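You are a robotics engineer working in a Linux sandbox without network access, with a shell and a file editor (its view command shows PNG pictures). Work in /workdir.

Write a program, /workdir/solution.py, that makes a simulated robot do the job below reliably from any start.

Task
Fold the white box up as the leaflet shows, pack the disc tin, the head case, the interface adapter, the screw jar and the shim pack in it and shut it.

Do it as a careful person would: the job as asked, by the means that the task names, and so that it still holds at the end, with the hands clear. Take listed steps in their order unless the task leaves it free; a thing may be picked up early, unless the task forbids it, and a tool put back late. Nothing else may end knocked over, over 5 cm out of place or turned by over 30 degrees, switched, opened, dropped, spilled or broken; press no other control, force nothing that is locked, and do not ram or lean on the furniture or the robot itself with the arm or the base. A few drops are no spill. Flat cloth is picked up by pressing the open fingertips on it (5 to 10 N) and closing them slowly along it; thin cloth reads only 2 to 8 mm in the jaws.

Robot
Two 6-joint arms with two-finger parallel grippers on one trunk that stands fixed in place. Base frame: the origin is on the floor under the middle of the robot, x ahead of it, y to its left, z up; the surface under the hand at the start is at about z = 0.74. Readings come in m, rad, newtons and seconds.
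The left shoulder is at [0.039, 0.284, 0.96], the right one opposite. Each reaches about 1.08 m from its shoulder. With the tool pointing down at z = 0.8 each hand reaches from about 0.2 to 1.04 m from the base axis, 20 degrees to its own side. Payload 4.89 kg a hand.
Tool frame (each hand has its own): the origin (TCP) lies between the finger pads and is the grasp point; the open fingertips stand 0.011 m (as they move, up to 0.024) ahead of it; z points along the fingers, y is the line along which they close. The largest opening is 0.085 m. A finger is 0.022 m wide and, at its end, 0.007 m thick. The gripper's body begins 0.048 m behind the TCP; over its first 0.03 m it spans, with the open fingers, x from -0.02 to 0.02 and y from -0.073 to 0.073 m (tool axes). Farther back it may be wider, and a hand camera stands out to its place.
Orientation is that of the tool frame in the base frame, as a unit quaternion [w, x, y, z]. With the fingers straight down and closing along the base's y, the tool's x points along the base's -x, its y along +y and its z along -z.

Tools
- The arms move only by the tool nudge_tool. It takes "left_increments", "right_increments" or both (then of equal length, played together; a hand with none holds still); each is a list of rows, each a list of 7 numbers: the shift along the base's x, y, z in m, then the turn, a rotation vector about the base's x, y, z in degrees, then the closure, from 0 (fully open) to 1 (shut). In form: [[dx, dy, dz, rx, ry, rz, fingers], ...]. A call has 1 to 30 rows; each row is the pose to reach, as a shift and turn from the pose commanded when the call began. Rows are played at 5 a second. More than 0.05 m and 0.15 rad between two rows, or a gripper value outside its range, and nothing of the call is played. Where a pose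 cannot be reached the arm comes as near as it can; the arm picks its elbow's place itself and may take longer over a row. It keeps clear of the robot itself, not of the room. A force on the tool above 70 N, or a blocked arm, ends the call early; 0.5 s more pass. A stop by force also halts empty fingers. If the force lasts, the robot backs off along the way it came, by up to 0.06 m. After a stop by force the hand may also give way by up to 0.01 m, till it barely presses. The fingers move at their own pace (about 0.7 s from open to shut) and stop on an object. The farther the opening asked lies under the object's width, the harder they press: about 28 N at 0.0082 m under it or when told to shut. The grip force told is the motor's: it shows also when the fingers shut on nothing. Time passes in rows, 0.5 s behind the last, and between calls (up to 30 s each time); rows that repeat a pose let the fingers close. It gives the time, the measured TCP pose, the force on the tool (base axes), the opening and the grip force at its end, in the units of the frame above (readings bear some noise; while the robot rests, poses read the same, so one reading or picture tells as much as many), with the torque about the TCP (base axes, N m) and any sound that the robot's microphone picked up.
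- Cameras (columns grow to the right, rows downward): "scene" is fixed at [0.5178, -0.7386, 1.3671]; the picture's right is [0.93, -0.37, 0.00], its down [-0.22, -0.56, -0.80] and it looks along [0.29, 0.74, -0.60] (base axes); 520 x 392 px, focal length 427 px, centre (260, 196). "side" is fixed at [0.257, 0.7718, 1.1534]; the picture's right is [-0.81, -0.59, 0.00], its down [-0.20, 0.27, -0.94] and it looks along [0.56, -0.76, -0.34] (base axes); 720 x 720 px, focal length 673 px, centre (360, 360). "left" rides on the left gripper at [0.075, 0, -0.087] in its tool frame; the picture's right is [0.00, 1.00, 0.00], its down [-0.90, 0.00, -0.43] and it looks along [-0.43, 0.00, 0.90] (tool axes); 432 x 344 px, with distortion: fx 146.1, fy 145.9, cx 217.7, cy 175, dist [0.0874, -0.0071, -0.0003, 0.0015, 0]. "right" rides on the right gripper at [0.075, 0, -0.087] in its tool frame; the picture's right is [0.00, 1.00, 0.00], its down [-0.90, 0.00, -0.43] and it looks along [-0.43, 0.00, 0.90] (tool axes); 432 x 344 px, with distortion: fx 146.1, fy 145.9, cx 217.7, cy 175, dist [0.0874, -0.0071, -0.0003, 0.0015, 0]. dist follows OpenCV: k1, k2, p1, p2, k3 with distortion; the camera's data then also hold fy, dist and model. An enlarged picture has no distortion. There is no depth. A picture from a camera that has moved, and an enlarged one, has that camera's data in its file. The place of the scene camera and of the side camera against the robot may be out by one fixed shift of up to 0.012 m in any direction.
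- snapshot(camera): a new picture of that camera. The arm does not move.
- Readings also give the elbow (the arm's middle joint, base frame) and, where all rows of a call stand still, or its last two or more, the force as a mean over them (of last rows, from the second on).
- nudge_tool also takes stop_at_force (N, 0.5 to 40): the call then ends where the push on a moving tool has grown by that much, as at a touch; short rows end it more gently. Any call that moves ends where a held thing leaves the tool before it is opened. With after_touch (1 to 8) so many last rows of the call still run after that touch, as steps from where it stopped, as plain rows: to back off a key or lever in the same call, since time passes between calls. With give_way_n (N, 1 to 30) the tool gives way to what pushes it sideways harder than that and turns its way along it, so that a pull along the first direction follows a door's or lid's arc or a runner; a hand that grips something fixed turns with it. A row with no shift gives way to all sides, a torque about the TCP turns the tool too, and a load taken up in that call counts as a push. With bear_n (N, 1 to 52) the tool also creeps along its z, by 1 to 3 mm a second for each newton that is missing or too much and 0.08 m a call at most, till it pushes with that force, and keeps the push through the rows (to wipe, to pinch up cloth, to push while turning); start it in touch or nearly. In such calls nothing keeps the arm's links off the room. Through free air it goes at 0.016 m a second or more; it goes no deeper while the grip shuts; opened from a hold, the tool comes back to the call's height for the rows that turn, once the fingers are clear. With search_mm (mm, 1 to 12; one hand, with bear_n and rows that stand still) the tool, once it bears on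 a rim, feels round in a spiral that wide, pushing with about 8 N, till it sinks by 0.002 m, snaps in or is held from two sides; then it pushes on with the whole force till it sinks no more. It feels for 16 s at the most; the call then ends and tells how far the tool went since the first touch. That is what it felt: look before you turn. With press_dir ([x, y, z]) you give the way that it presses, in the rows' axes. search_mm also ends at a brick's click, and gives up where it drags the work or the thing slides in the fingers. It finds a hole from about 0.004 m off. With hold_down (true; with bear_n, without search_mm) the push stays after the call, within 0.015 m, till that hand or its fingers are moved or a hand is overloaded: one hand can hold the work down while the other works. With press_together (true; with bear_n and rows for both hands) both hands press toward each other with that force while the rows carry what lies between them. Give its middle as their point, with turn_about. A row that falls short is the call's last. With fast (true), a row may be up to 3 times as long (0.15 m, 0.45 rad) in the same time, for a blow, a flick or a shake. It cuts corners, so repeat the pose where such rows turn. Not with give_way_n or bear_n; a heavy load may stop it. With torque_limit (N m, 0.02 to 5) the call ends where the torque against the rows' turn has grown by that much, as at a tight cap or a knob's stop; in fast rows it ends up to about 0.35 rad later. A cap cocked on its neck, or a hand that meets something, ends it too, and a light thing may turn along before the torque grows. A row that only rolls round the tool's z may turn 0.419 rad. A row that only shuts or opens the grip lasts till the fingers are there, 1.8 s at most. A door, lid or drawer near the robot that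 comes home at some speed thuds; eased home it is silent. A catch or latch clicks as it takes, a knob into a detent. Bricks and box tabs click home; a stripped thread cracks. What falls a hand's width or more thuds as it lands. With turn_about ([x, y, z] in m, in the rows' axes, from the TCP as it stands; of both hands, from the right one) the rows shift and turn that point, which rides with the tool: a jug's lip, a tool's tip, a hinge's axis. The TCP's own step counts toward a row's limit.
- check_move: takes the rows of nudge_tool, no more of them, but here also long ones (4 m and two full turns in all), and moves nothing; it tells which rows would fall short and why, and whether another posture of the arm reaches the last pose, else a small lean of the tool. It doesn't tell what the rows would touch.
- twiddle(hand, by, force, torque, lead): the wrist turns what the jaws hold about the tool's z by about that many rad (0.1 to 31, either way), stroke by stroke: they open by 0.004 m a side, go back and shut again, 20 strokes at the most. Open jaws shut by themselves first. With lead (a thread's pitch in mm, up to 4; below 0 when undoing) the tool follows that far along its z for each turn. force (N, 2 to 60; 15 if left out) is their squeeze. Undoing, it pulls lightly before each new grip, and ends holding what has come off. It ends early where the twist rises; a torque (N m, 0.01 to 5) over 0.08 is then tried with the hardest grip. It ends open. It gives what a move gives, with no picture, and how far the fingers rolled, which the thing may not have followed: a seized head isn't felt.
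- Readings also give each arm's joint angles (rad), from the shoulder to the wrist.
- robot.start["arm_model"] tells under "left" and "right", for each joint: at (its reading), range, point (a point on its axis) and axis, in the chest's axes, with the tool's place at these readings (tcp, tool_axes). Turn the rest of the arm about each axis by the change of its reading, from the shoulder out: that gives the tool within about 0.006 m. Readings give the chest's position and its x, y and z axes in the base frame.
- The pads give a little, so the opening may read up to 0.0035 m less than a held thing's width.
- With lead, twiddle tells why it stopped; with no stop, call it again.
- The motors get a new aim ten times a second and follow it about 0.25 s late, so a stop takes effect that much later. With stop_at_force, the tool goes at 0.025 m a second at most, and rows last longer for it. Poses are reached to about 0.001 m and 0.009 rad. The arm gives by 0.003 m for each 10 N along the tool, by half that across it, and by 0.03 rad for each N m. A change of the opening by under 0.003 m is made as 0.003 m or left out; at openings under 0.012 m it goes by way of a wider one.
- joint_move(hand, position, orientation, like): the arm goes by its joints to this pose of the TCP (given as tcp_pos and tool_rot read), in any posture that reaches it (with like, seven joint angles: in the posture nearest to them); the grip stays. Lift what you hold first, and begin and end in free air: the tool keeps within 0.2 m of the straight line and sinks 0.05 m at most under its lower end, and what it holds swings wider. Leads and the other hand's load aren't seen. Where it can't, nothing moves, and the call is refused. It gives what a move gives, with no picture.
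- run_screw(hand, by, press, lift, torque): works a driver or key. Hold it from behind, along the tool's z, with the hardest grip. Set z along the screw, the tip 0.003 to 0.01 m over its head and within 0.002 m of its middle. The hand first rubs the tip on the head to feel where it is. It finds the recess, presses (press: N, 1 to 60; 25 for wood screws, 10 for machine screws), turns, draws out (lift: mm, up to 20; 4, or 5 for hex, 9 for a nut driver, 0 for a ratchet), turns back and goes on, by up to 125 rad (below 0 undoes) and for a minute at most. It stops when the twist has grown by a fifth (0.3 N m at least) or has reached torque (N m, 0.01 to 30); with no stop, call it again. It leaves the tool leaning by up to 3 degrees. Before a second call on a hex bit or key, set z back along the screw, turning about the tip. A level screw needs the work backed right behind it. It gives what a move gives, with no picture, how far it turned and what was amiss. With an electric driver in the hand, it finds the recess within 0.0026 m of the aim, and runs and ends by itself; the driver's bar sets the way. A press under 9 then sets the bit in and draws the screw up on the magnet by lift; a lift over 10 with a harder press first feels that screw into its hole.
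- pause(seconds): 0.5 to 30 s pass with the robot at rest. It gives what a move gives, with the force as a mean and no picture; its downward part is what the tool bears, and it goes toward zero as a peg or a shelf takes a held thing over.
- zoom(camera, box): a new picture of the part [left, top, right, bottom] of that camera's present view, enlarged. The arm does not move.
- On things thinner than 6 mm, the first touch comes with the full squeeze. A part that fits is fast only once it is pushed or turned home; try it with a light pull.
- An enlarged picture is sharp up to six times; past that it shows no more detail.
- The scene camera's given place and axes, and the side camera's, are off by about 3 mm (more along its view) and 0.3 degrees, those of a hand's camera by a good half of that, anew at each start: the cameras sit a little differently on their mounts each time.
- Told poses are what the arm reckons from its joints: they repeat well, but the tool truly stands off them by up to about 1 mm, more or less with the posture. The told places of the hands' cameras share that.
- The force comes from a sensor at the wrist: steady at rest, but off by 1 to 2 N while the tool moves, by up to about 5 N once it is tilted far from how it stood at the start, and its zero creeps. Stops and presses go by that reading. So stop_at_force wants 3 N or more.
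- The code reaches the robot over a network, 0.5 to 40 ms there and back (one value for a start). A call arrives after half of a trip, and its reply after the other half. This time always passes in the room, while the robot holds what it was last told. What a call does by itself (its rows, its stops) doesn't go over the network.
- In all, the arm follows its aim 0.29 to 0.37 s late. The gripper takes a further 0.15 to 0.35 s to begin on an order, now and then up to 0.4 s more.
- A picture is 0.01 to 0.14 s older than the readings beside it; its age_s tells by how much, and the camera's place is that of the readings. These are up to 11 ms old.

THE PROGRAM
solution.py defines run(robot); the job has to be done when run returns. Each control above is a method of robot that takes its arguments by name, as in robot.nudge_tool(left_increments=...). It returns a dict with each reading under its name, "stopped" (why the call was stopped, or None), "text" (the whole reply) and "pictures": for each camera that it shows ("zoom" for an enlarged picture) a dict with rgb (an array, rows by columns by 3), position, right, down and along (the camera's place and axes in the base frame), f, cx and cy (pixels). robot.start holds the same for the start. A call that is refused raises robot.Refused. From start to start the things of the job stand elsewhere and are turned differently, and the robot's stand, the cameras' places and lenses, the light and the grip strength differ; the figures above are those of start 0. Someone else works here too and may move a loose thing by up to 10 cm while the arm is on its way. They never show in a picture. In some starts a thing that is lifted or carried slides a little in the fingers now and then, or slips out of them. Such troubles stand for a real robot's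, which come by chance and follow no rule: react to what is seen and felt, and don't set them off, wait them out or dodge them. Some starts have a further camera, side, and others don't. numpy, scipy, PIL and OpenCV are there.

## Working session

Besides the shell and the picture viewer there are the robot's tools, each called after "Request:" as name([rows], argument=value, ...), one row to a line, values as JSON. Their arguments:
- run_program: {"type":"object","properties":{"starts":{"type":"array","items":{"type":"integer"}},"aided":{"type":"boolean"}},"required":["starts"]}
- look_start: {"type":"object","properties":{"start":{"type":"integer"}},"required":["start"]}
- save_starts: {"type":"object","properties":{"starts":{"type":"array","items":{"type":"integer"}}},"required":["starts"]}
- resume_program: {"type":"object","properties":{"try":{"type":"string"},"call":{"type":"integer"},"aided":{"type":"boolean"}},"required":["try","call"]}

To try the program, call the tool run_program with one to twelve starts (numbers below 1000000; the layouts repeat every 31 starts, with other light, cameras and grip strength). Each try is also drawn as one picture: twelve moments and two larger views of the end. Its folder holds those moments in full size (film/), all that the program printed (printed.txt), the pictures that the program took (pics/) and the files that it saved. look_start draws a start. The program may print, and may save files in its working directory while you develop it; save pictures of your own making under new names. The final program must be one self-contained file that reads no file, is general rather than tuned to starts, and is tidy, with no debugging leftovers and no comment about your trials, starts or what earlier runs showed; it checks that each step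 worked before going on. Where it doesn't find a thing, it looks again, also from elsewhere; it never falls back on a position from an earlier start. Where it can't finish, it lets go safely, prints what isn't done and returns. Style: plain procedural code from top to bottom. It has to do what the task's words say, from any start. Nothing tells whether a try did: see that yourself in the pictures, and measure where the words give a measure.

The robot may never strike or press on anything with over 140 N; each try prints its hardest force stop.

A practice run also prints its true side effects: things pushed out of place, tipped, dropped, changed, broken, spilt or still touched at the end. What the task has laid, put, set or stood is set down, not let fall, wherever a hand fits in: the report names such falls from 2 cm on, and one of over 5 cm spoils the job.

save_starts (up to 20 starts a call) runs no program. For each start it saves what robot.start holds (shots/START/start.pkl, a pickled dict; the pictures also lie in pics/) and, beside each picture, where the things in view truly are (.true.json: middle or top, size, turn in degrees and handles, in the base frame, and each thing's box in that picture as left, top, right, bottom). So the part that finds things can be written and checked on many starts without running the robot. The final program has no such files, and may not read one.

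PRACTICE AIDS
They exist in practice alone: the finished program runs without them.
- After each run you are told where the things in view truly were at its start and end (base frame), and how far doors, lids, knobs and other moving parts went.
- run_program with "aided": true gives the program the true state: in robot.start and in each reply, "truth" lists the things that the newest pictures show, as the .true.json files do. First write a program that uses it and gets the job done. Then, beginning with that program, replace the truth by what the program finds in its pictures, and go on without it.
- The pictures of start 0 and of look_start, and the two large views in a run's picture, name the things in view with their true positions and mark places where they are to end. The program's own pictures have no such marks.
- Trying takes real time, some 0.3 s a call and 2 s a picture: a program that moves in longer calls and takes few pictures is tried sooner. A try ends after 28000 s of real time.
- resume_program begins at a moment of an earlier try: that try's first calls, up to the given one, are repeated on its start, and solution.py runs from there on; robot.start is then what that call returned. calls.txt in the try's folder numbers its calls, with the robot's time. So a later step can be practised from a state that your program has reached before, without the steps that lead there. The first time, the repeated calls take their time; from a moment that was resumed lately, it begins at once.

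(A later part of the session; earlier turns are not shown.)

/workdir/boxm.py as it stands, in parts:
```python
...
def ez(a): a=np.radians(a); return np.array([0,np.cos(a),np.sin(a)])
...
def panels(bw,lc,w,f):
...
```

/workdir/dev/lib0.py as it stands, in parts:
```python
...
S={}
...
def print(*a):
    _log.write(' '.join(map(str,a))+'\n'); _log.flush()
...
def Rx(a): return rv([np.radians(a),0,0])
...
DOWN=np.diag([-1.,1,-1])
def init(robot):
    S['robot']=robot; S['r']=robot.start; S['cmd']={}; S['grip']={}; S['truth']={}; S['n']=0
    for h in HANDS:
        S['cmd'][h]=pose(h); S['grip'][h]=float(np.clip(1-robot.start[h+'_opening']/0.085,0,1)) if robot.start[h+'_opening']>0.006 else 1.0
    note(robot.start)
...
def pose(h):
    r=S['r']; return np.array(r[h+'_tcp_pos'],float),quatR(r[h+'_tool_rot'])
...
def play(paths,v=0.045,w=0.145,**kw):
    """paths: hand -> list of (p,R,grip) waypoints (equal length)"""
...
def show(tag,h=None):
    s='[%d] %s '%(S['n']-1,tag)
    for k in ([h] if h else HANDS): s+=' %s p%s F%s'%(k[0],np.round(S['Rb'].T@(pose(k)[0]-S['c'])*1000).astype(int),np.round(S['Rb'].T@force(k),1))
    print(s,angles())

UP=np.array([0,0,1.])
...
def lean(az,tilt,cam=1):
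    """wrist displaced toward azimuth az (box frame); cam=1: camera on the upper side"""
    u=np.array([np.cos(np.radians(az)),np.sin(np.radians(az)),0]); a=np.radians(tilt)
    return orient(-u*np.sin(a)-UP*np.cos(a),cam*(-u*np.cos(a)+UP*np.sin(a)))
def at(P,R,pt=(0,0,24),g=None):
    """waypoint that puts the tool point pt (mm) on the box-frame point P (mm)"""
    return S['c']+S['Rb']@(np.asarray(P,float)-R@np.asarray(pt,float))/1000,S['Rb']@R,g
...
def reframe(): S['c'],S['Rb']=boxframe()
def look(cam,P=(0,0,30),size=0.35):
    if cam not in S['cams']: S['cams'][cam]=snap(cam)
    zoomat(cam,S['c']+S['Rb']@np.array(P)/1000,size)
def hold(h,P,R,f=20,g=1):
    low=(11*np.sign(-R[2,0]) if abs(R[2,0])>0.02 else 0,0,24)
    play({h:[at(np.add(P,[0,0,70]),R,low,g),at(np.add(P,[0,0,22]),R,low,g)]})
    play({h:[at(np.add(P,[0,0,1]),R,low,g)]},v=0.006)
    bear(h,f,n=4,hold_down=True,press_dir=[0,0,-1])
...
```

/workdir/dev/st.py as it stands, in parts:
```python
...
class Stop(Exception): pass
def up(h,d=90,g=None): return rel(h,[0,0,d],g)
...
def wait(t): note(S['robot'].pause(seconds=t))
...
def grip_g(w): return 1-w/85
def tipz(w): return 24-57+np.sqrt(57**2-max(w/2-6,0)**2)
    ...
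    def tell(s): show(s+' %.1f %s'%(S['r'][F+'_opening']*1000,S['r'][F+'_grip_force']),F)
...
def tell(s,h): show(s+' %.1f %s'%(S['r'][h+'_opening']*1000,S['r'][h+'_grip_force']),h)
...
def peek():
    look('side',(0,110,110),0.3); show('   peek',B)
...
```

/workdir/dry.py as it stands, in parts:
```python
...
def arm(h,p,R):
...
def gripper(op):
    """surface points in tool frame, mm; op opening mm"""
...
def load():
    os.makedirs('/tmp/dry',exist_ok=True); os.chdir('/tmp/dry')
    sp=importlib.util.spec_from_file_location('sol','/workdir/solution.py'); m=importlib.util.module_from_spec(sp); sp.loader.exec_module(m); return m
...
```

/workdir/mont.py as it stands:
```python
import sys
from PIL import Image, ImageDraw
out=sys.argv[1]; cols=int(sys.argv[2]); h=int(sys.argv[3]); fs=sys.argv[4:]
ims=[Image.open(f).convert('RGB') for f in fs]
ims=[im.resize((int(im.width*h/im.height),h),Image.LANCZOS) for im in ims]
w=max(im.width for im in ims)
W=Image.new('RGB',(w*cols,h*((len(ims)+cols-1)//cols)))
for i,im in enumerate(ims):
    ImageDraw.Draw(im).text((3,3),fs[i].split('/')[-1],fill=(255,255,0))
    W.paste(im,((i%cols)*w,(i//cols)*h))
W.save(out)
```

```bash
cd /workdir; cat dry.py; cat boxm.py; cat dev/e20.py; cat dev/e21.py; cat dev/e19.py; cat mk.sh; cat runs/031_start1/log.txt; ls runs/031_start1 runs/031_start1/pics
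```

```text
"""dry run of solution.py: no physics; reports reach, joint range, clearances. usage: dry.py [x y yaw] """
import sys, pickle, json, numpy as np, os, importlib.util, glob
from scipy.spatial.transform import Rotation as Rot
from scipy.spatial import cKDTree
def qR(q): return Rot.from_quat([q[1],q[2],q[3],q[0]]).as_matrix()
def Rq(R): q=Rot.from_matrix(R).as_quat(); return [q[3],q[0],q[1],q[2]]
RANGE=np.array([[-2.967,2.967],[-1.658,1.954],[0.035,2.862],[-1.152,4.765],[-2.967,2.967],[-3.054,3.054]])
def arm(h,p,R):
    s=1 if h=='left' else -1; B=np.array([0.06,0.42*s,0.96])
    W=np.asarray(p,float)-0.242*R[:,2]-B
    d=np.hypot(W[0],W[1]); phi=np.arctan2(W[1],W[0])+s*np.arcsin(min(1,0.134/d))
    u=np.array([np.cos(phi),np.sin(phi),0]); n=np.array([-u[1],u[0],0])
    a5=np.cross(R[:,2],n); sn=np.linalg.norm(a5); a5/=sn
    P=W-0.1*a5; r,z=P@u,P[2]; D=np.hypot(r,z)
    el=np.arccos(np.clip((D*D-0.425**2-0.392**2)/(2*0.425*0.392),-1,1))
    q2=np.arctan2(r,z)-np.arctan2(0.392*np.sin(el),0.425+0.392*np.cos(el))
    q4=q2+el+np.arctan2(a5[2],a5@u)
    q5=np.arccos(np.clip(-s*R[:,2]@n,-1,1))
    q6=s*np.arctan2(np.cross(-a5,R[:,0])@(-R[:,2]),-a5@R[:,0])
    E=B+0.425*(np.sin(q2)*u+np.cos(q2)*np.array([0,0,1])); W1=B+r*u+np.array([0,0,z])
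    caps=[(E,W1,0.045),(W1+0.03*s*n,B+P,0.042),(B+P-0.05*a5,B+W,0.042),(B+W-0.05*R[:,2],p-0.13*R[:,2],0.042)]
    return np.array([-s*phi,q2,el,q4,q5,q6]),D/0.817,caps
def boxpts(x0,x1,y0,y1,z0,z1,st=6):
    g=[np.linspace(a,b,max(2,int(np.ceil((b-a)/st))+1)) for a,b in((x0,x1),(y0,y1),(z0,z1))]
    P=np.stack(np.meshgrid(*g,indexing='ij'),-1).reshape(-1,3)
    m=np.zeros(len(P),bool)
    for k,(a,b) in enumerate(((x0,x1),(y0,y1),(z0,z1))): m|=np.isclose(P[:,k],a)|np.isclose(P[:,k],b)
    return P[m]
_g={}
def gripper(op):
    """surface points in tool frame, mm; op opening mm"""
    op=round(op/2)*2
    if op in _g: return _g[op]
    o=op/2; tip=24-13*(op/85)**2; P=[]
    for s in(1,-1):
        Q=[boxpts(-11,11,o,o+6.5,tip-6,tip,3),boxpts(-11,11,o,o+13,tip-44,tip-6,4)]
        for t in np.linspace(0,1,8):
            z=tip-49-t*(41-(24-tip)); yo=(o+29)*(1-t)+(65+8*op/85)*t; yi=(o+6)*(1-t)+10*t; w=15 if t<.3 else 20
            Q.append(boxpts(-w,w,yi,yo,z-5,z,7))
        Q=np.concatenate(Q); Q[:,1]*=s; P.append(Q)
    P+=[boxpts(-20,20,-55,55,-91,-66,8),boxpts(-37,37,-40,40,-140,-101,10),boxpts(-58,-35,-20,20,-126,-83,8),boxpts(68,100,-20,20,-126,-86,8)]
    _g[op]=np.concatenate(P); return _g[op]
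def segd(P,a,b):
    t=np.clip((P-a)@(b-a)/((b-a)@(b-a)),0,1); return np.linalg.norm(P-a-t[:,None]*(b-a),axis=1)
class Mock:
    class Refused(Exception): pass
    def __init__(s,start,edge=0.579):
        s.start=start; s.edge=edge; s.n=0; s.t=0; s.verbose=True; s.bad=0
        s.P={h:(np.array(start[h+'_tcp_pos']),qR(start[h+'_tool_rot'])) for h in('left','right')}
        s.op={h:start[h+'_opening']*1000 for h in s.P}; s.q6={h:arm(h,*s.P[h])[0][5] for h in s.P}
    def reply(s):
        r=dict(stopped=None,text='',time_s=s.t,truth=s.start.get('truth',[]),pictures={})
        for h,(p,R) in s.P.items():
            q=arm(h,p,R)[0]; q[5]=s.q6[h]
            r.update({h+'_tcp_pos':list(p),h+'_tool_rot':Rq(R),h+'_ft_force':[0,0,0],h+'_moment':[0,0,0],h+'_opening':s.op[h]/1000,h+'_grip_force':0,h+'_joint angles':[q[0],q[1],0,*q[2:]]})
        return r
    def check(s,worst):
        pts={};caps={}
        for h,(p,R) in s.P.items():
            q,st,caps[h]=arm(h,p,R); q[5]+=2*np.pi*round((s.q6[h]-q[5])/(2*np.pi)); s.q6[h]=q[5]
            if q[3]<-1.5: q[3]+=2*np.pi
            pts[h]=p+gripper(s.op[h])@R.T/1000
            def w(k,v): worst[k]=min(worst.get(k,9e9),v)
            w(h[0]+' reach',(1-st)*817); w(h[0]+' q5',np.degrees(min(q[4],np.pi-q[4]))-15)
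            m=np.minimum(q-RANGE[:,0],RANGE[:,1]-q); m[2]=9; w(h[0]+' joint%d'%(np.argmin(m)+1),np.degrees(m.min()))
            Q=pts[h]; dx=np.maximum(s.edge-Q[:,0],0); dz=Q[:,2]-0.74
            w(h[0]+' table',1000*np.where(dx>0,np.hypot(dx,np.maximum(dz,0)),dz).min()+8)
            for a,b,r in caps[h]:
                for c in(a,b): w(h[0]+' armtable',1000*(np.hypot(max(s.edge-c[0],0),max(c[2]-0.74,0))-r))
        w('hands',1000*cKDTree(pts['left']).query(pts['right'][::3])[0].min())
        for h,k in(('left','right'),('right','left')):
            for a,b,r in caps[h]:
                w('arm-hand',1000*(segd(pts[k][::5],a,b).min()-r))
                for c,d,r2 in caps[k]: w('arms',1000*(segd(np.linspace(c,d,8),a,b).min()-r-r2)-20)
    def nudge_tool(s,left_increments=None,right_increments=None,**kw):
        s.n+=1; inc={'left':left_increments,'right':right_increments}; P0=dict(s.P); worst={}
        N=len(left_increments or right_increments); assert N<=30
        for i in range(N):
            for h,rows in inc.items():
                if rows:
                    r=rows[i]; p,R=P0[h][0]+r[:3],Rot.from_rotvec(np.radians(r[3:6])).as_matrix()@P0[h][1]
                    assert np.linalg.norm(p-s.P[h][0])<=0.0501 and Rot.from_matrix(R@s.P[h][1].T).magnitude()<=(0.419 if np.linalg.norm(p-s.P[h][0])<1e-6 and R[:,2]@s.P[h][1][:,2]>0.99999 else 0.15),(s.n,i)
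                    s.P[h]=(p,R); s.op[h]=85*(1-r[6])
            s.check(worst)
        s.t+=N*0.2+0.5
        bad={k:round(v) for k,v in worst.items() if v<10}
        if bad: s.bad+=1; print('call',s.n,'rows',N,bad)
        return s.reply()
    def snapshot(s,camera):
        s.n+=1; r=s.reply(); r['pictures']={camera:s.start['pictures'].get(camera,s.start['pictures']['scene'])}; return r
    def zoom(s,camera,box):
        s.n+=1; r=s.reply(); r['pictures']={'zoom':s.start['pictures'][camera]}; return r
    def pause(s,seconds): s.n+=1; s.t+=seconds; return s.reply()
def load():
    os.makedirs('/tmp/dry',exist_ok=True); os.chdir('/tmp/dry')
    sp=importlib.util.spec_from_file_location('sol','/workdir/solution.py'); m=importlib.util.module_from_spec(sp); sp.loader.exec_module(m); return m
if __name__=='__main__':
    a=[float(x) for x in sys.argv[1:]] or [0.648,0.05,-1]
    st=pickle.load(open('/workdir/shots/1/start.pkl','rb'))
    st['truth']=[dict(name='white box',centre=[a[0],a[1],0.741],yaw=a[2],tilt=0)]
    m=load(); r=Mock(st); m.run(r); print('calls',r.n,'time %.0f'%r.t)
"""box panels as point clouds (mm, box frame) for clearance checks"""
import numpy as np
def ez(a): a=np.radians(a); return np.array([0,np.cos(a),np.sin(a)])
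X=np.array([1.,0,0]); Z=np.array([0,0,1.])
def grid(o,u,v,nu,nv,keep=None,st=3):
    U,V=np.meshgrid(np.arange(nu[0],nu[1]+.1,st),np.arange(nv[0],nv[1]+.1,st)); U,V=U.ravel(),V.ravel()
    if keep: m=keep(U,V); U,V=U[m],V[m]
    return o+U[:,None]*u+V[:,None]*v
def panels(bw,lc,w,f):
    H0=np.array([0,76.5,1.5]); H1=H0+48*ez(bw); e=ez(bw+lc); n=ez(bw+lc+90); H2=H1+143.1*e; P={}
    P['back']=grid(H0,X,ez(bw),(-88,88),(0,48)); P['lid']=grid(H1,X,e,(-82,82),(0,143))
    P['flap']=grid(H2,X,ez(bw+lc+f),(-77,77),(0,41.4),lambda U,V:abs(U)<=77-0.29*V)
    for s in(-1,1):
        P['wing%d'%s]=grid(H1+s*82.2*X,e,s*X*np.cos(np.radians(w))+n*np.sin(np.radians(w)),(4,140),(0,36),lambda A,D:D<=np.interp(A,[4,20,50,120,132,140],[3,21,36,36,26,5]))
        P['side%d'%s]=grid(s*86.5*X,ez(0),Z,(-75,75),(0,49.7))
    P['front']=np.r_[grid(-76.7*ez(0),X,Z,(-88,88),(0,51)),grid(-70*ez(0),X,Z,(-84,84),(0,51))]
    return P
def run(robot):
    init(robot); S['cams']={}; S['hide']=('front','inner','top','side'); reframe()
    move(B,*at([-60,200,160],DOWN,g=1))
    hold(F,[0,-21,3],RF,25)
    ear(B,-1,1,168,89,5); ear(B,1,1,168,89,5)
    raise_lid()
    bw,lc=52,15
    wing(-1,bw,lc); wing(1,bw,lc); look('side',(0,60,80),0.45)
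    flap(bw,lc); pinch_flap(bw,lc); look('side',(0,60,80),0.45)
def run(robot):
    init(robot); S['cams']={}; S['hide']=('front','inner','top','side','ear'); reframe()
    play({F:[up(F,60)]})
    raise_lid()
def run(robot):
    init(robot); S['cams']={}; reframe()
    RB=lean(90,15,-1); RO=lean(-90,35,-1)
    play({B:[up(B,15),at([0,0,25],RB,top(RB)),at([0,-50,11],RB,top(RB))],F:[(pose(F)[0]+[0,-0.08,0],None,1),at([0,-100,60],RO,top(RO)),at([0,-82,15],RO,top(RO))]}); show('ready')
    for yb,yf in((-60,-79),(-63,-77.5),(-66,-76),(-69,-75),(-72,-74)):
        r=play({B:[at([0,yb,11],RB,top(RB))],F:[at([0,yf,15],RO,top(RO))]},v=0.002); show('push %d'%yb)
    play({B:[at([0,-55,11],RB,top(RB)),at([0,-40,100],RB,top(RB))],F:[at([0,-90,15],RO,top(RO)),at([0,-120,100],RO,top(RO))]}); show('end'); look('scene',(0,-40,20),0.25)
#!/bin/bash
cd /workdir/dev; cat "$@" > ../solution.py; python3 -m py_compile ../solution.py
[5] under  l p[-123  224  -12] F[-1.7 -2.5  0.1] ([0.64, -0.012, 0.741], 1.0, 0) 
[7] lid up  l p[  0  25 171] F[-0.6 -0.1  1.9] ([0.641, -0.012, 0.741], 0.0, 0) BaWa 91, Li 34
[9]    peek  l p[  0  25 171] F[-0.6 -0.1  1.9] ([0.641, -0.012, 0.741], 0.0, 0) BaWa 91, Li 34
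[10] F off  l p[  1  25 170] F[-1.1 -0.5  2.2] ([0.641, -0.012, 0.742], 0.0, 0) BaWa 91, Li 34
[12] lid down  l p[  1 -37  91] F[-1.   0.7  3.6] ([0.642, -0.014, 0.741], -1.0, 0) BaWa 91?, LeLiWi -4, Li 82, RiLiWi -4
[13]    peek  l p[  1 -37  91] F[-1.   0.7  3.6] ([0.642, -0.014, 0.741], -1.0, 0) BaWa 91?, LeLiWi -4, Li 82, RiLiWi -4
[14] rest  l p[-51 208 144] F[-0.5 -2.7  2.6] ([0.641, -0.014, 0.741], -1.0, 0) BaWa 51, Li 48
[15]    peek  l p[-51 208 144] F[-0.5 -2.7  2.6] ([0.641, -0.014, 0.741], -1.0, 0) BaWa 51, Li 48
[17]    peek  l p[-51 208 144] F[-0.5 -2.7  2.7] ([0.641, -0.014, 0.741], -1.0, 0) BaWa 51, Li 48
runs/031_start1:
calls.txt
film
film.png
log.txt
pics
printed.txt
solution.py

runs/031_start1/pics:
148_side.json
148_side.png
149_zoom.json
149_zoom.png
153_zoom.json
153_zoom.png
156_zoom.json
156_zoom.png
158_zoom.json
158_zoom.png
```

View /workdir/start0/pics/000_scene.png

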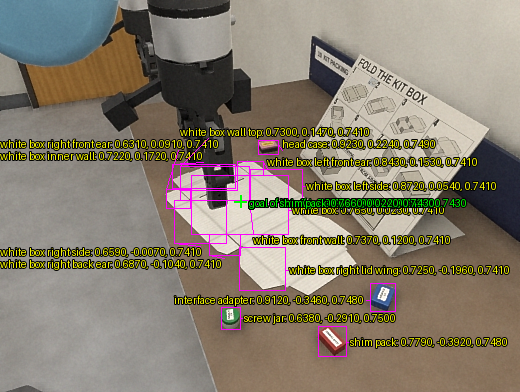

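```bash
cd /workdir; cat runs/031_start1/calls.txt | tail -25; ls pics runs/031_start1/film; grep -l . runs/00[1-3]*/pics/*zoom.json | head; python3 mont.py m.png 2 500 runs/031_start1/pics/158_zoom.png runs/031_start1/pics/153_zoom.png
```

```text
94 215.5 s nudge_tool
95 220.1 s nudge_tool
96 225.6 s pause
97 228.1 s nudge_tool
98 230.2 s nudge_tool
99 234.8 s nudge_tool
100 240.3 s pause
101 242.7 s nudge_tool
102 243.6 s nudge_tool
103 245.0 s nudge_tool
104 246.4 s nudge_tool
105 247.8 s nudge_tool
106 251.0 s nudge_tool
107 258.4 s nudge_tool
108 259.4 s nudge_tool
109 259.4 s snapshot
110 259.4 s zoom
111 261.4 s nudge_tool
112 264.4 s nudge_tool
113 270.9 s pause
114 270.9 s zoom
115 276.1 s nudge_tool
116 276.1 s zoom
117 286.6 s pause
118 286.6 s zoom
pics:

runs/031_start1/film:
00_240s.png
01_240s.png
02_258s.png
03_258s.png
04_258s.png
05_258s.png
06_276s.png
07_276s.png
08_276s.png
09_276s.png
10_287s.png
11_287s.png
runs/003_start0/pics/001_zoom.json
runs/003_start0/pics/002_zoom.json
runs/003_start0/pics/003_zoom.json
runs/003_start0/pics/004_zoom.json
runs/003_start0/pics/005_zoom.json
```

View /workdir/m.png

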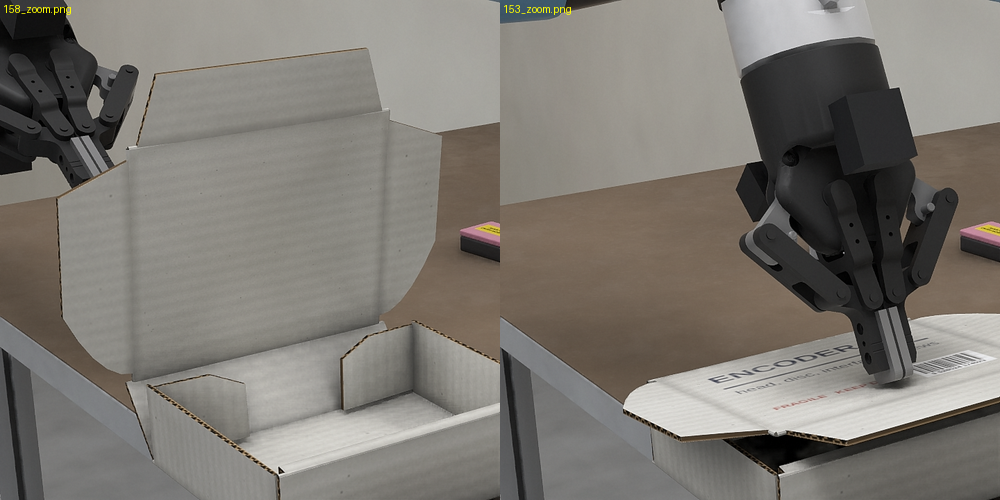

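```bash
cd /workdir; python3 mont.py m.png 3 420 runs/003_start0/pics/00[1-6]_zoom.png; python3 -c "
import json
d=json.load(open('shots/0/pics/'+[f for f in __import__('os').listdir('shots/0/pics') if f.endswith('scene.true.json')][0]))
print(json.dumps(d)[:3500])"
```

```text
{"time_s": 0.0, "things": [{"name": "white box", "centre": [0.765, 0.023, 0.741], "size": [0.173, 0.153, 0.003], "yaw": -164.0, "tilt": 0, "foot_top_z": [0.74, 0.743], "box": [191, 175, 288, 234]}, {"name": "disc tin", "centre": [0.812, 0.448, 0.748], "size": [0.053, 0.053, 0.017], "yaw": -85.0, "tilt": 0, "foot_top_z": [0.74, 0.757]}, {"name": "white box inside", "top": [0.766, 0.022, 0.743], "size": [0.146, 0.116], "yaw": -164.0}, {"name": "head case", "centre": [0.923, 0.224, 0.749], "size": [0.048, 0.036, 0.018], "yaw": 177.0, "tilt": 0, "foot_top_z": [0.74, 0.758], "box": [258, 140, 278, 154]}, {"name": "interface adapter", "centre": [0.912, -0.346, 0.748], "size": [0.051, 0.032, 0.016], "yaw": 39.0, "tilt": 0, "foot_top_z": [0.74, 0.756], "box": [370, 283, 395, 311]}, {"name": "screw jar", "centre": [0.638, -0.291, 0.75], "size": [0.032, 0.032, 0.021], "yaw": -105.0, "tilt": 0, "foot_top_z": [0.74, 0.761], "box": [221, 307, 240, 329]}, {"name": "shim pack", "centre": [0.779, -0.392, 0.748], "size": [0.042, 0.024, 0.016], "yaw": 102.0, "tilt": 0, "foot_top_z": [0.74, 0.756], "box": [318, 326, 346, 356]}, {"name": "white box inner wall", "centre": [0.722, 0.172, 0.741], "handles": [[0.718, 0.187, 0.741]], "moves": "turns", "axis": [0.96, 0.28, 0.0], "pivot": [0.729, 0.15, 0.741], "now": 0.0, "shut_open": [90.0, 0.0], "box": [172, 164, 235, 188]}, {"name": "white box right front ear", "centre": [0.631, 0.091, 0.741], "handles": [[0.629, 0.114, 0.741]], "moves": "turns", "axis": [0.96, 0.28, 0.0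], "pivot": [0.638, 0.063, 0.741], "now": -0.0, "shut_open": [90.0, 0.0], "box": [166, 189, 190, 208]}, {"name": "white box wall top", "centre": [0.73, 0.147, 0.741], "moves": "turns", "axis": [0.96, 0.28, 0.0], "pivot": [0.731, 0.143, 0.741], "now": -0.0, "shut_open": [90.0, 0.0], "box": [180, 166, 237, 190]}, {"name": "white box front wall", "centre": [0.737, 0.12, 0.741], "moves": "turns", "axis": [0.96, 0.28, 0.0], "pivot": [0.744, 0.097, 0.741], "now": -0.0, "shut_open": [90.0, 0.0], "box": [180, 166, 249, 200]}, {"name": "white box right side", "centre": [0.659, -0.007, 0.741], "moves": "turns", "axis": [-0.28, 0.96, 0.0], "pivot": [0.682, -0.001, 0.741], "now": 0.0, "shut_open": [90.0, 0.0], "box": [174, 200, 226, 243]}, {"name": "white box left front ear", "centre": [0.843, 0.153, 0.741], "handles": [[0.827, 0.172, 0.741]], "moves": "turns", "axis": [0.96, 0.28, 0.0], "pivot": [0.852, 0.125, 0.741], "now": -0.0, "shut_open": [90.0, 0.0], "box": [237, 161, 263, 175]}, {"name": "white box right lid wing", "centre": [0.725, -0.196, 0.741], "handles": [[0.715, -0.21, 0.741]], "moves": "turns", "axis": [-0.28, 0.96, 0.0], "pivot": [0.742, -0.188, 0.741], "now": 0.0, "shut_open": [90.0, 0.0], "box": [239, 247, 285, 290]}, {"name": "white box left side", "centre": [0.872, 0.054, 0.741], "moves": "turns", "axis": [0.28, -0.96, 0.0], "pivot": [0.849, 0.048, 0.741], "now": 0.0, "shut_open": [90.0, 0.0], "box": [250, 169, 302, 203]}, {"name": "white box right back ear", "centre": [0.687, -0.104, 0.741], "handles": [[0.697, -0.122, 0.741]], "moves": "turns", "axis": [-0.96, -0.28, 0.0], "pivot": [0.679, -0.078, 0.741], "now": 0.0, "shut_open": [90.0, 0.0], "box": [209, 234, 240, 255]}]}
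```

View /workdir/m.png

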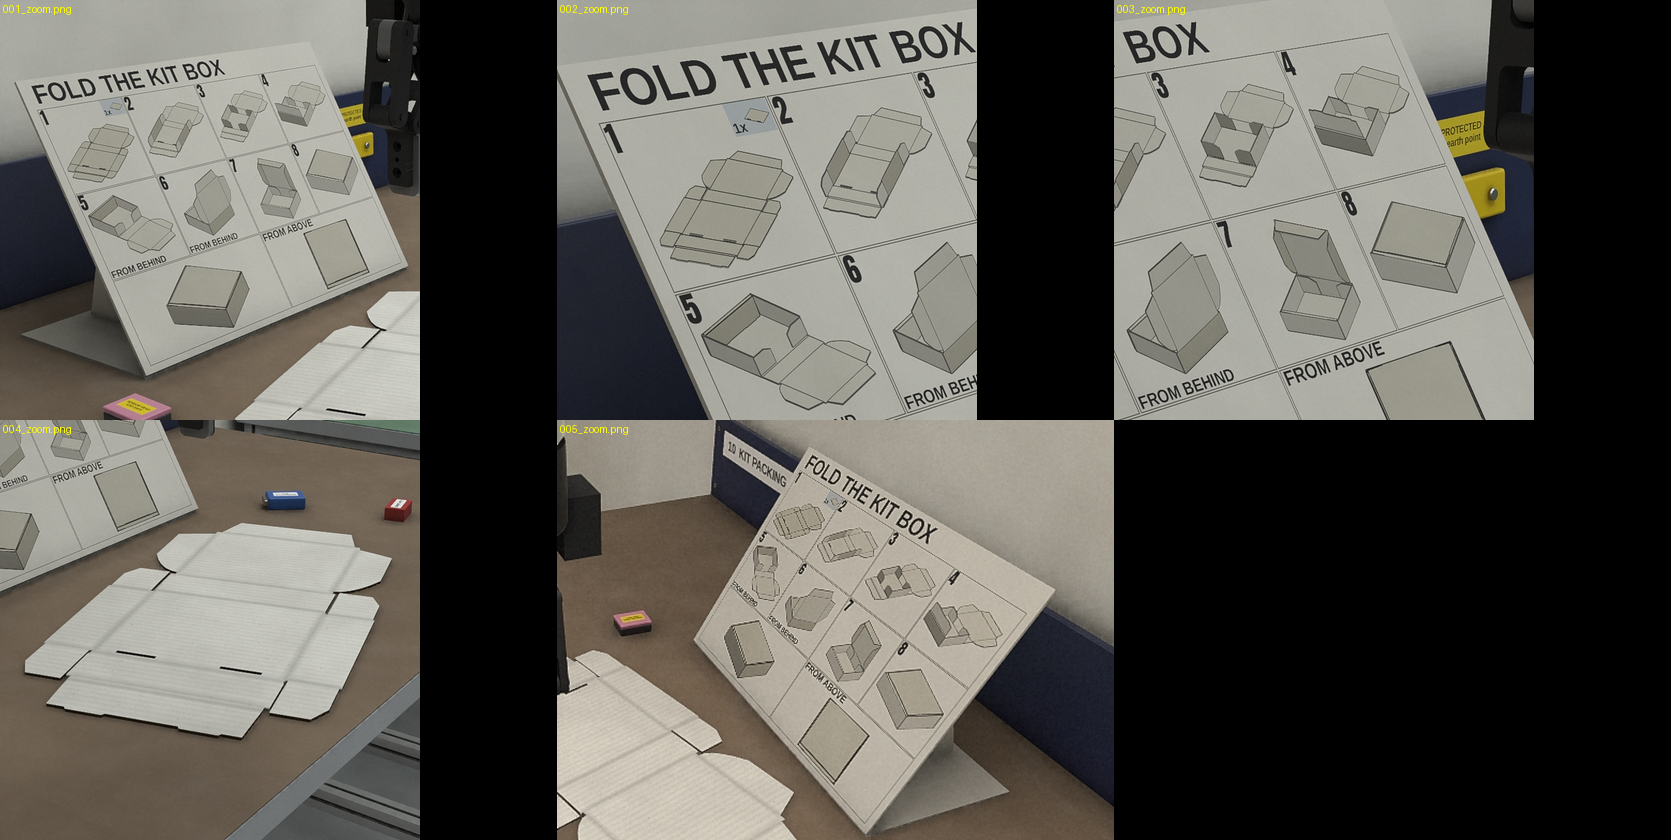

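```bash
cd /workdir
cat > /tmp/c1.py <<'E'
import sys; sys.path.insert(0,'/workdir')
import numpy as np
from dry import gripper, arm
from boxm import *
from scipy.spatial import cKDTree
def unit(v): return v/np.linalg.norm(v)
def orient(z,x):
    z=unit(z); x=unit(np.asarray(x,float)-z*(z@x)); return np.stack([x,np.cross(z,x),z],1)
def lidpt(bw,lc,a,d=0,x=0): return np.array([x,76.5,1.5])+48*ez(bw)+a*ez(bw+lc)+d*ez(bw+lc+90)
bw,lc=51,44
G=gripper(2)
for w in (0,45,52):
  for beta in (0,20,35,50):
    for (xg,r) in ((-54,28),(-58,30)):
      out=[]
      for f in (0,90,110,120,130,140,150):
        e=ez(bw+lc+f); z=np.cos(np.radians(beta))*X-np.sin(np.radians(beta))*e
        R=orient(z,-e); tip=lidpt(bw,lc,143.1,0,xg)+r*e; p=tip-24*z
        Q=p+G@R.T; P=panels(bw,lc,w,f); t=cKDTree(Q)
        d={k:t.query(v)[0].min() for k,v in P.items() if k!='flap'}; k=min(d,key=d.get)
        q,st,_=arm('left',np.array([0.641,0.03,0.74])+p/1000,R)
        out.append('%d:%s%.0f[%d,%d,%d]'%(f,k[0],d[k]-1.5,*np.degrees(q[3:])))
      print(w,beta,xg,r,' '.join(out))
E
python3 /tmp/c1.py
```

```text
0 0 -54 28 0:l18[262,119,-5] 90:w7[262,122,-95] 110:w-1[264,122,-115] 120:w-1[264,121,-125] 130:w-1[265,121,-135] 140:w-1[266,120,-145] 150:w-1[266,120,-155]
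0 0 -58 30 0:l20[262,119,-5] 90:w10[263,122,-95] 110:w-1[264,122,-115] 120:w-1[265,122,-125] 130:w-1[265,121,-135] 140:w-1[266,121,-145] 150:w-1[267,120,-155]
0 20 -54 28 0:l18[228,118,6] 90:l16[254,150,-97] 110:l12[268,146,-126] 120:w6[273,143,-139] 130:w0[277,139,-150] 140:w-0[281,135,-160] 150:w-1[284,129,-169]
0 20 -58 30 0:l20[228,119,6] 90:l18[255,151,-97] 110:l14[268,147,-126] 120:w10[273,144,-139] 130:w2[278,140,-150] 140:w-1[281,135,-160] 150:w-1[284,130,-169]
0 35 -54 28 0:l20[199,114,12] 90:l18[254,167,-107] 110:l14[281,159,-151] 120:l11[287,152,-162] 130:l7[290,146,-170] 140:w0[293,138,-177] 150:w-1[295,131,177]
0 35 -58 30 0:l22[199,115,12] 90:l19[254,168,-108] 110:l16[282,159,-152] 120:l13[287,153,-163] 130:l8[291,146,-171] 140:w2[294,139,-177] 150:w-1[296,131,176]
0 50 -54 28 0:l22[171,109,17] 90:l19[-13,174,132] 110:l16[309,161,164] 120:l13[306,153,166] 130:s5[305,145,166] 140:s0[304,137,166] 150:w-1[305,128,165]
0 50 -58 30 0:l24[171,109,17] 90:l21[-10,174,130] 110:l18[310,161,163] 120:l15[307,153,165] 130:s6[305,145,166] 140:s-1[305,137,166] 150:w-1[305,128,165]
45 0 -54 28 0:l18[262,119,-5] 90:w-0[262,122,-95] 110:w-1[264,122,-115] 120:w-1[264,121,-125] 130:w-1[265,121,-135] 140:w-1[266,120,-145] 150:w-1[266,120,-155]
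45 0 -58 30 0:l20[262,119,-5] 90:w-0[263,122,-95] 110:w-1[264,122,-115] 120:w-1[265,122,-125] 130:w-1[265,121,-135] 140:w-1[266,121,-145] 150:w-1[267,120,-155]
45 20 -54 28 0:l18[228,118,6] 90:w4[254,150,-97] 110:w-1[268,146,-126] 120:w-1[273,143,-139] 130:w-1[277,139,-150] 140:w-1[281,135,-160] 150:w-1[284,129,-169]
45 20 -58 30 0:l20[228,119,6] 90:w6[255,151,-97] 110:w-0[268,147,-126] 120:w-0[273,144,-139] 130:w-1[278,140,-150] 140:w-1[281,135,-160] 150:w-1[284,130,-169]
45 35 -54 28 0:l20[199,114,12] 90:l18[254,167,-107] 110:w5[281,159,-151] 120:w-1[287,152,-162] 130:w-1[290,146,-170] 140:w-1[293,138,-177] 150:w-1[295,131,177]
45 35 -58 30 0:l22[199,115,12] 90:w19[254,168,-108] 110:w6[282,159,-152] 120:w-0[287,153,-163] 130:w-1[291,146,-171] 140:w-1[294,139,-177] 150:w-1[296,131,176]
45 50 -54 28 0:l22[171,109,17] 90:l19[-13,174,132] 110:l16[309,161,164] 120:w9[306,153,166] 130:w-0[305,145,166] 140:w-1[304,137,166] 150:w-1[305,128,165]
45 50 -58 30 0:l24[171,109,17] 90:l21[-10,174,130] 110:l18[310,161,163] 120:w10[307,153,165] 130:w-0[305,145,166] 140:s-1[305,137,166] 150:w-1[305,128,165]
52 0 -54 28 0:l18[262,119,-5] 90:w-0[262,122,-95] 110:w-0[264,122,-115] 120:w-0[264,121,-125] 130:w-1[265,121,-135] 140:w-1[266,120,-145] 150:w-1[266,120,-155]
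52 0 -58 30 0:l20[262,119,-5] 90:w0[263,122,-95] 110:w-1[264,122,-115] 120:w-1[265,122,-125] 130:w-1[265,121,-135] 140:w-0[266,121,-145] 150:w-1[267,120,-155]
52 20 -54 28 0:l18[228,118,6] 90:w1[254,150,-97] 110:w-0[268,146,-126] 120:w-1[273,143,-139] 130:w-1[277,139,-150] 140:w-1[281,135,-160] 150:w-1[284,129,-169]
52 20 -58 30 0:l20[228,119,6] 90:w5[255,151,-97] 110:w-0[268,147,-126] 120:w-1[273,144,-139] 130:w-1[278,140,-150] 140:w-1[281,135,-160] 150:w-1[284,130,-169]
52 35 -54 28 0:l20[199,114,12] 90:w14[254,167,-107] 110:w2[281,159,-151] 120:w-1[287,152,-162] 130:w-0[290,146,-170] 140:w-1[293,138,-177] 150:w-1[295,131,177]
52 35 -58 30 0:l22[199,115,12] 90:w16[254,168,-108] 110:w4[282,159,-152] 120:w-0[287,153,-163] 130:w-0[291,146,-171] 140:w-1[294,139,-177] 150:w-1[296,131,176]
52 50 -54 28 0:l22[171,109,17] 90:l19[-13,174,132] 110:w14[309,161,164] 120:w6[306,153,166] 130:w-1[305,145,166] 140:w-1[304,137,166] 150:w-1[305,128,165]
52 50 -58 30 0:l24[171,109,17] 90:l21[-10,174,130] 110:w15[310,161,163] 120:w6[307,153,165] 130:w-1[305,145,166] 140:w-1[305,137,166] 150:w-1[305,128,165]
```

```bash
cd /workdir; cat >> dev/st.py <<'E'
RH=lean(-90,36,-1)
def lidway(T,out=0):
    bw=min(T-np.clip(T/3,0,8),90); R=lean(np.interp(T,[55,100],[150,90]),np.interp(T,[55,100,170],[52,58,25]),-1)
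    return at(lidpt(bw,T-bw,np.interp(T,[90,120],[90,125]),-np.interp(T,[0,60,100],[28,16,10]),np.interp(T,[85,115],[-100,0])-out),R,g=1)
def under_lid():
    p=lidway(-3,60)
    play({B:[(p[0]+[0,0,0.12],p[1],1),p,lidway(0,6)]}); show('under',B)
def raise_plate():
    under_lid()
    play({B:[lidway(T) for T in range(4,89,4)]},v=0.02); show('plate up',B); peek()
    play({B:[lidway(T) for T in range(80,19,-10)]+[lidway(20,60)]},v=0.03); show('rest',B); peek()
def flap2(T0=36):
    def way(T,f,g=None,out=0):
        e=ez(T+f); return at(lidpt(T,0,143.1)+(22+out)*e,orient(-e,-X),g=g)
    def push(f,w,dz=0):
        P=lidpt(0,0,143.1)+np.interp(f,[108,150],[24,31])*ez(f)-1.5*ez(f+90); P[2]=max(P[2],6.5)
        return at(P+dz*UP,Rx(min(18,np.degrees(np.arcsin((P[2]-6.5)/70))))@DOWN,(0,w/2,tipz(w)),grip_g(w))
    p=way(T0,0,0,60)
    play({B:[(pose(B)[0]+[0,0.08,0.08],None,0),p,way(T0,0)]}); show('over flap',B); look('side',(0,200,80),0.4)
    play({B:[way(T0,0,1)]*3}); tell('grip',B)
    play({B:[way(np.interp(f,[0,90],[T0,0.3]),f) for f in np.linspace(0,108,19)]},v=0.015); tell('flap',B); look('side',(0,200,80),0.4)
    play({B:[push(108,w) for w in range(10,65,6)]}); tell('opened',B); look('side',(0,200,80),0.4)
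    play({B:[push(f,64) for f in range(114,181,6)]}); wait(6); tell('pressed',B); look('side',(0,200,80),0.4)
    play({B:[push(f,64) for f in range(170,99,-14)]+[push(100,64,110)]}); show('rest',B); look('side',(0,200,80),0.4)
def prefold():
    under_lid()
    play({B:[lidway(T) for T in range(4,123,4)]+[lidway(122)]},v=0.02); show('lid up',B); peek()
    play({F:[(pose(F)[0]-0.1*pose(F)[1][:,2],None,None),at([0,-190,130],RH)]}); show('F off',B)
    play({B:[lidway(T) for T in range(126,167,4)]},v=0.02); show('entering',B); peek()
    play({B:[lidway(T) for T in range(168,179,2)]},v=0.02); wait(6); show('lid down',B); peek()
    p=lidway(100)
    play({B:[lidway(T) for T in range(172,99,-8)]+[(p[0]+S['Rb']@[0,0.12,-0.02],None,None)]},v=0.02); show('rest',B); peek()
E
cat > dev/e22.py <<'E'
def run(robot):
    init(robot); S['cams']={}; S['hide']=('front','inner','top','side','ear'); reframe()
    play({F:[up(F,60)]})
    hold(F,[0,-14,3],RH,25)
    raise_plate(); flap2(); prefold()
E
./mk.sh lib0.py st.py e22.py; python3 dry.py 0.639 -0.012 1
```

```text
call 5 rows 13 {'l joint4': 7}
call 23 rows 13 {'l joint4': 7}
calls 34 time 67
```

Request:
resume_program(try="029_start1", call=101, aided=true)

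```text
start 1: the program ran to its end; ended at 312 s after 34 calls; force stops 0; side effects: none; picture: runs/032_start1/film.png
truly, at the start (base frame, m): white box middle [0.762, -0.059, 0.741], turned -4.0 degrees; disc tin middle [0.851, 0.344, 0.748], turned -104.0 degrees; white box inside top [0.762, -0.057, 0.743], turned -4.0 degrees; head case middle [0.949, 0.269, 0.749], turned 97.0 degrees; interface adapter middle [0.648, -0.348, 0.748], turned -95.0 degrees; screw jar middle [0.916, -0.324, 0.75], turned 75.0 degrees; shim pack middle [0.614, -0.242, 0.748], turned 46.0 degrees; white box inner wall middle [0.752, -0.214, 0.741], turned to 0.0 degrees (shut 90.0, open 0.0); white box wall top middle [0.754, -0.187, 0.741], turned to -0.0 degrees (shut 90.0, open 0.0); white box front wall middle [0.755, -0.16, 0.741], turned to -0.0 degrees (shut 90.0, open 0.0); white box left front ear middle [0.645, -0.154, 0.741], turned to -0.0 degrees (shut 90.0, open 0.0); white box right front ear middle [0.866, -0.169, 0.741], turned to -0.0 degrees (shut 90.0, open 0.0); white box left lid wing middle [0.676, 0.146, 0.741], turned to 0.0 degrees (shut 90.0, open 0.0); white box left back ear middle [0.659, 0.048, 0.741], turned to 0.0 degrees (shut 90.0, open 0.0); white box left side middle [0.652, -0.052, 0.741], turned to 0.0 degrees (shut 90.0, open 0.0); white box lid middle [0.775, 0.137, 0.741], turned to 0.0 degrees (shut 90.0, open 0.0)
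truly, at the end (base frame, m): white box middle [0.644, -0.013, 0.741], turned -3.0 degrees; disc tin middle [0.851, 0.344, 0.748], turned -104.0 degrees; white box inside top [0.644, -0.012, 0.743], turned -3.0 degrees; head case middle [0.949, 0.269, 0.749], turned 97.0 degrees; interface adapter middle [0.648, -0.348, 0.748], turned -95.0 degrees; screw jar middle [0.916, -0.324, 0.75], turned 75.0 degrees; shim pack middle [0.614, -0.242, 0.748], turned 46.0 degrees; white box left lid wing middle [0.553, 0.19, 0.738], turned to -11.2 degrees (shut 90.0, open 0.0); white box wall top middle [0.64, -0.087, 0.79], turned to 81.6 degrees (shut 90.0, open 0.0); white box lid middle [0.653, 0.183, 0.742], turned to -0.1 degrees (shut 90.0, open 0.0); white box front wall middle [0.64, -0.09, 0.766], turned to 89.5 degrees (shut 90.0, open 0.0); white box inner wall middle [0.64, -0.083, 0.767], turned to 97.5 degrees (shut 90.0, open 0.0); white box lid flap middle [0.657, 0.274, 0.742], turned to 0.1 degrees (shut 90.0, open 0.0); white box left back ear middle [0.587, 0.06, 0.766], turned to 96.6 degrees (shut 90.0, open 0.0); white box back wall middle [0.648, 0.087, 0.742], turned to 0.1 degrees (shut 90.0, open 0.0); white box right lid wing middle [0.753, 0.181, 0.742], turned to 0.1 degrees (shut 90.0, open 0.0)
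truly, parts that move: white box inner wall turns from 90 (shut) to 0 (open) degrees: 0 at the start, 0 to 97.6 on the way, 97.5 at the end; white box wall top turns from 90 (shut) to 0 (open) degrees: -0 at the start, -0 to 81.6 on the way, 81.6 at the end; white box front wall turns from 90 (shut) to 0 (open) degrees: -0 at the start, -0 to 89.5 on the way, 89.5 at the end; white box left front ear turns from 90 (shut) to 0 (open) degrees: -0 at the start, -0 to -0 on the way, -0 at the end; white box right front ear turns from 90 (shut) to 0 (open) degrees: -0 at the start, -0 to -0 on the way, -0 at the end; white box left lid wing turns from 90 (shut) to 0 (open) degrees: 0 at the start, -11.2 to 0 on the way, -11.2 at the end; white box left back ear turns from 90 (shut) to 0 (open) degrees: 0 at the start, 0 to 96.7 on the way, 96.6 at the end; white box left side turns from 90 (shut) to 0 (open) degrees: 0 at the start, 0 to 88.8 on the way, 88.8 at the end
```

```bash
cd /workdir; cat runs/032_start1/log.txt; python3 mont.py m.png 4 330 runs/032_start1/pics/*zoom.png
```

```text
  # 5 ["left hand out of reach, approached as far as the arm can: row 10 (row 10: the arm would meet the robot's body; short by 0.007 m and 0.0 rad)"]
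[5] under  l p[-177  222   69] F[-0.9 -1.8  0.8] ([0.64, -0.012, 0.741], 1.0, 0) 
[6] plate up  l p[-94 120 151] F[-0.6 -2.3  1.9] ([0.643, -0.014, 0.741], -2.0, 0) LeLiWi -11
[8]    peek  l p[-94 120 151] F[-0.6 -2.3  1.9] ([0.643, -0.014, 0.741], -2.0, 0) LeLiWi -11
  # 9 ["left hand out of reach, approached as far as the arm can: row 12 (row 12: the arm would meet the robot's body; short by 0.013 m and 0.0 rad)"]
[9] rest  l p[-164  225   35] F[-1.  -2.   0.3] ([0.643, -0.014, 0.741], -2.0, 0) LeLiWi -11
[10]    peek  l p[-164  225   35] F[-1.  -2.   0.3] ([0.643, -0.014, 0.741], -2.0, 0) LeLiWi -11
  # 11 ["left hand out of reach, approached as far as the arm can: row 1 (row 1: the arm would meet the robot's body; short by 0.035 m and 0.0 rad)"]
[11] over flap  l p[-164  227   37] F[-0.5 -2.2  0.5] ([0.643, -0.014, 0.741], -2.0, 0) LeLiWi -11
[13] grip 0.0 19.2  l p[  0 268 141] F[-0.3 -2.1  2.3] ([0.643, -0.014, 0.741], -2.0, 0) LeLiWi -11?
[14] flap 0.0 19.5  l p[  0 253  47] F[0.7 0.2 0.6] ([0.643, -0.014, 0.741], -2.0, 0) LeLiWi -11?
[16] opened 64.0 0.0  l p[  0 226  33] F[ 0.2 -0.5  0. ] ([0.643, -0.013, 0.741], -2.0, 0) LeLiWi -11
[19] pressed 64.0 0.0  l p[ -1 205  24] F[-0.2  0.1  0.4] ([0.643, -0.013, 0.741], -2.0, 0) LeLiWi -11
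[21] rest  l p[  0 229 144] F[ 0.5 -0.6  0.2] ([0.643, -0.013, 0.741], -2.0, 0) LeLiWi -11?
  # 23 ["left hand out of reach, approached as far as the arm can: row 9 (row 9: the arm would meet the robot's body; short by 0.007 m and 0.0 rad)"]
[23] under  l p[-177  222   69] F[-0.3 -2.7  1. ] ([0.643, -0.013, 0.741], -2.0, 0) LeLiWi -11
[25] lid up  l p[  0  37 176] F[-0.4 -1.3  1.5] ([0.644, -0.013, 0.741], -3.0, 0) LeLiWi -11?
[26]    peek  l p[  0  37 176] F[-0.4 -1.3  1.5] ([0.644, -0.013, 0.741], -3.0, 0) LeLiWi -11?
[27] F off  l p[  0  36 176] F[-1.1 -1.7  2.6] ([0.644, -0.013, 0.741], -3.0, 0) LeLiWi -11?
[28] entering  l p[  0 -32 111] F[-0.8 -0.5  0.9] ([0.644, -0.013, 0.741], -3.0, 0) LeLiWi -11?
[29]    peek  l p[  0 -32 111] F[-0.8 -0.5  0.9] ([0.644, -0.013, 0.741], -3.0, 0) LeLiWi -11?
[31] lid down  l p[  1 -37  86] F[-0.2 -0.6  1.1] ([0.644, -0.013, 0.741], -3.0, 0) LeLiWi -11?
[32]    peek  l p[  1 -37  86] F[-0.2 -0.6  1.1] ([0.644, -0.013, 0.741], -3.0, 0) LeLiWi -11?
[33] rest  l p[-50 208 145] F[-1.5 -2.5  3. ] ([0.644, -0.013, 0.741], -3.0, 0) LeLiWi -11
[34]    peek  l p[-50 208 145] F[-1.5 -2.5  3. ] ([0.644, -0.013, 0.741], -3.0, 0) LeLiWi -11
```

View /workdir/m.png

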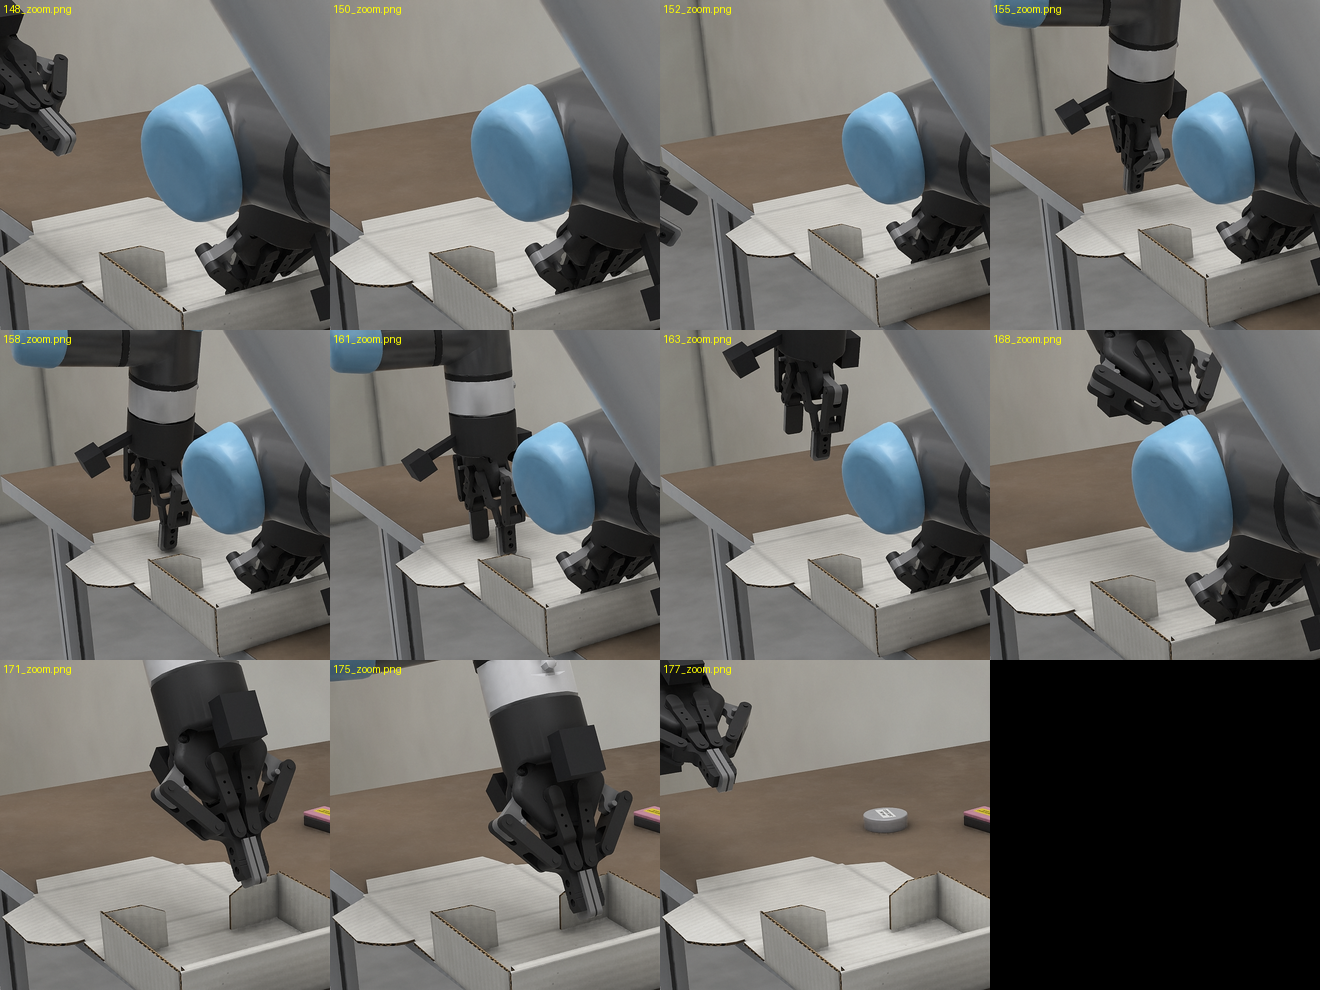

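```bash
cd /workdir; python3 - <<'E'
s=open('dry.py').read()
s=s.replace("            Q=pts[h];","            W=p-0.242*R[:,2]; w(h[0]+' body',1000*(np.hypot(W[0]-0.06,W[1]-(0.42 if h=='left' else -0.42))-0.29))\n            Q=pts[h];")
open('dry.py','w').write(s)
s=open('dev/st.py').read()
a=s.index('def lidway'); b=s.index('def raise_plate')
s=s[:a]+'''def lidway(T,out=0):
    bw=min(T-np.clip(T/3,0,8),90); R=lean(np.interp(T,[30,100],[112,90]),np.interp(T,[55,100,170],[60,58,25]),-1)
    return at(lidpt(bw,T-bw,np.interp(T,[0,40,120],[108,100,125]),-np.interp(T,[0,30,100],[29,14,10]),np.interp(T,[85,115],[-100,0]))+out*np.array([-0.8,0.6,0]),R,g=1)
def under_lid():
    p=lidway(-2,42)
    play({B:[(p[0]+[0,0,0.14],p[1],1),p,lidway(-1)]}); show('under',B)
'''+s[b:]
open('dev/st.py','w').write(s)
E
./mk.sh lib0.py st.py e22.py; python3 dry.py 0.639 -0.012 1;  python3 dry.py 0.632 0.04 1
```

```text
calls 34 time 68
calls 34 time 68
```

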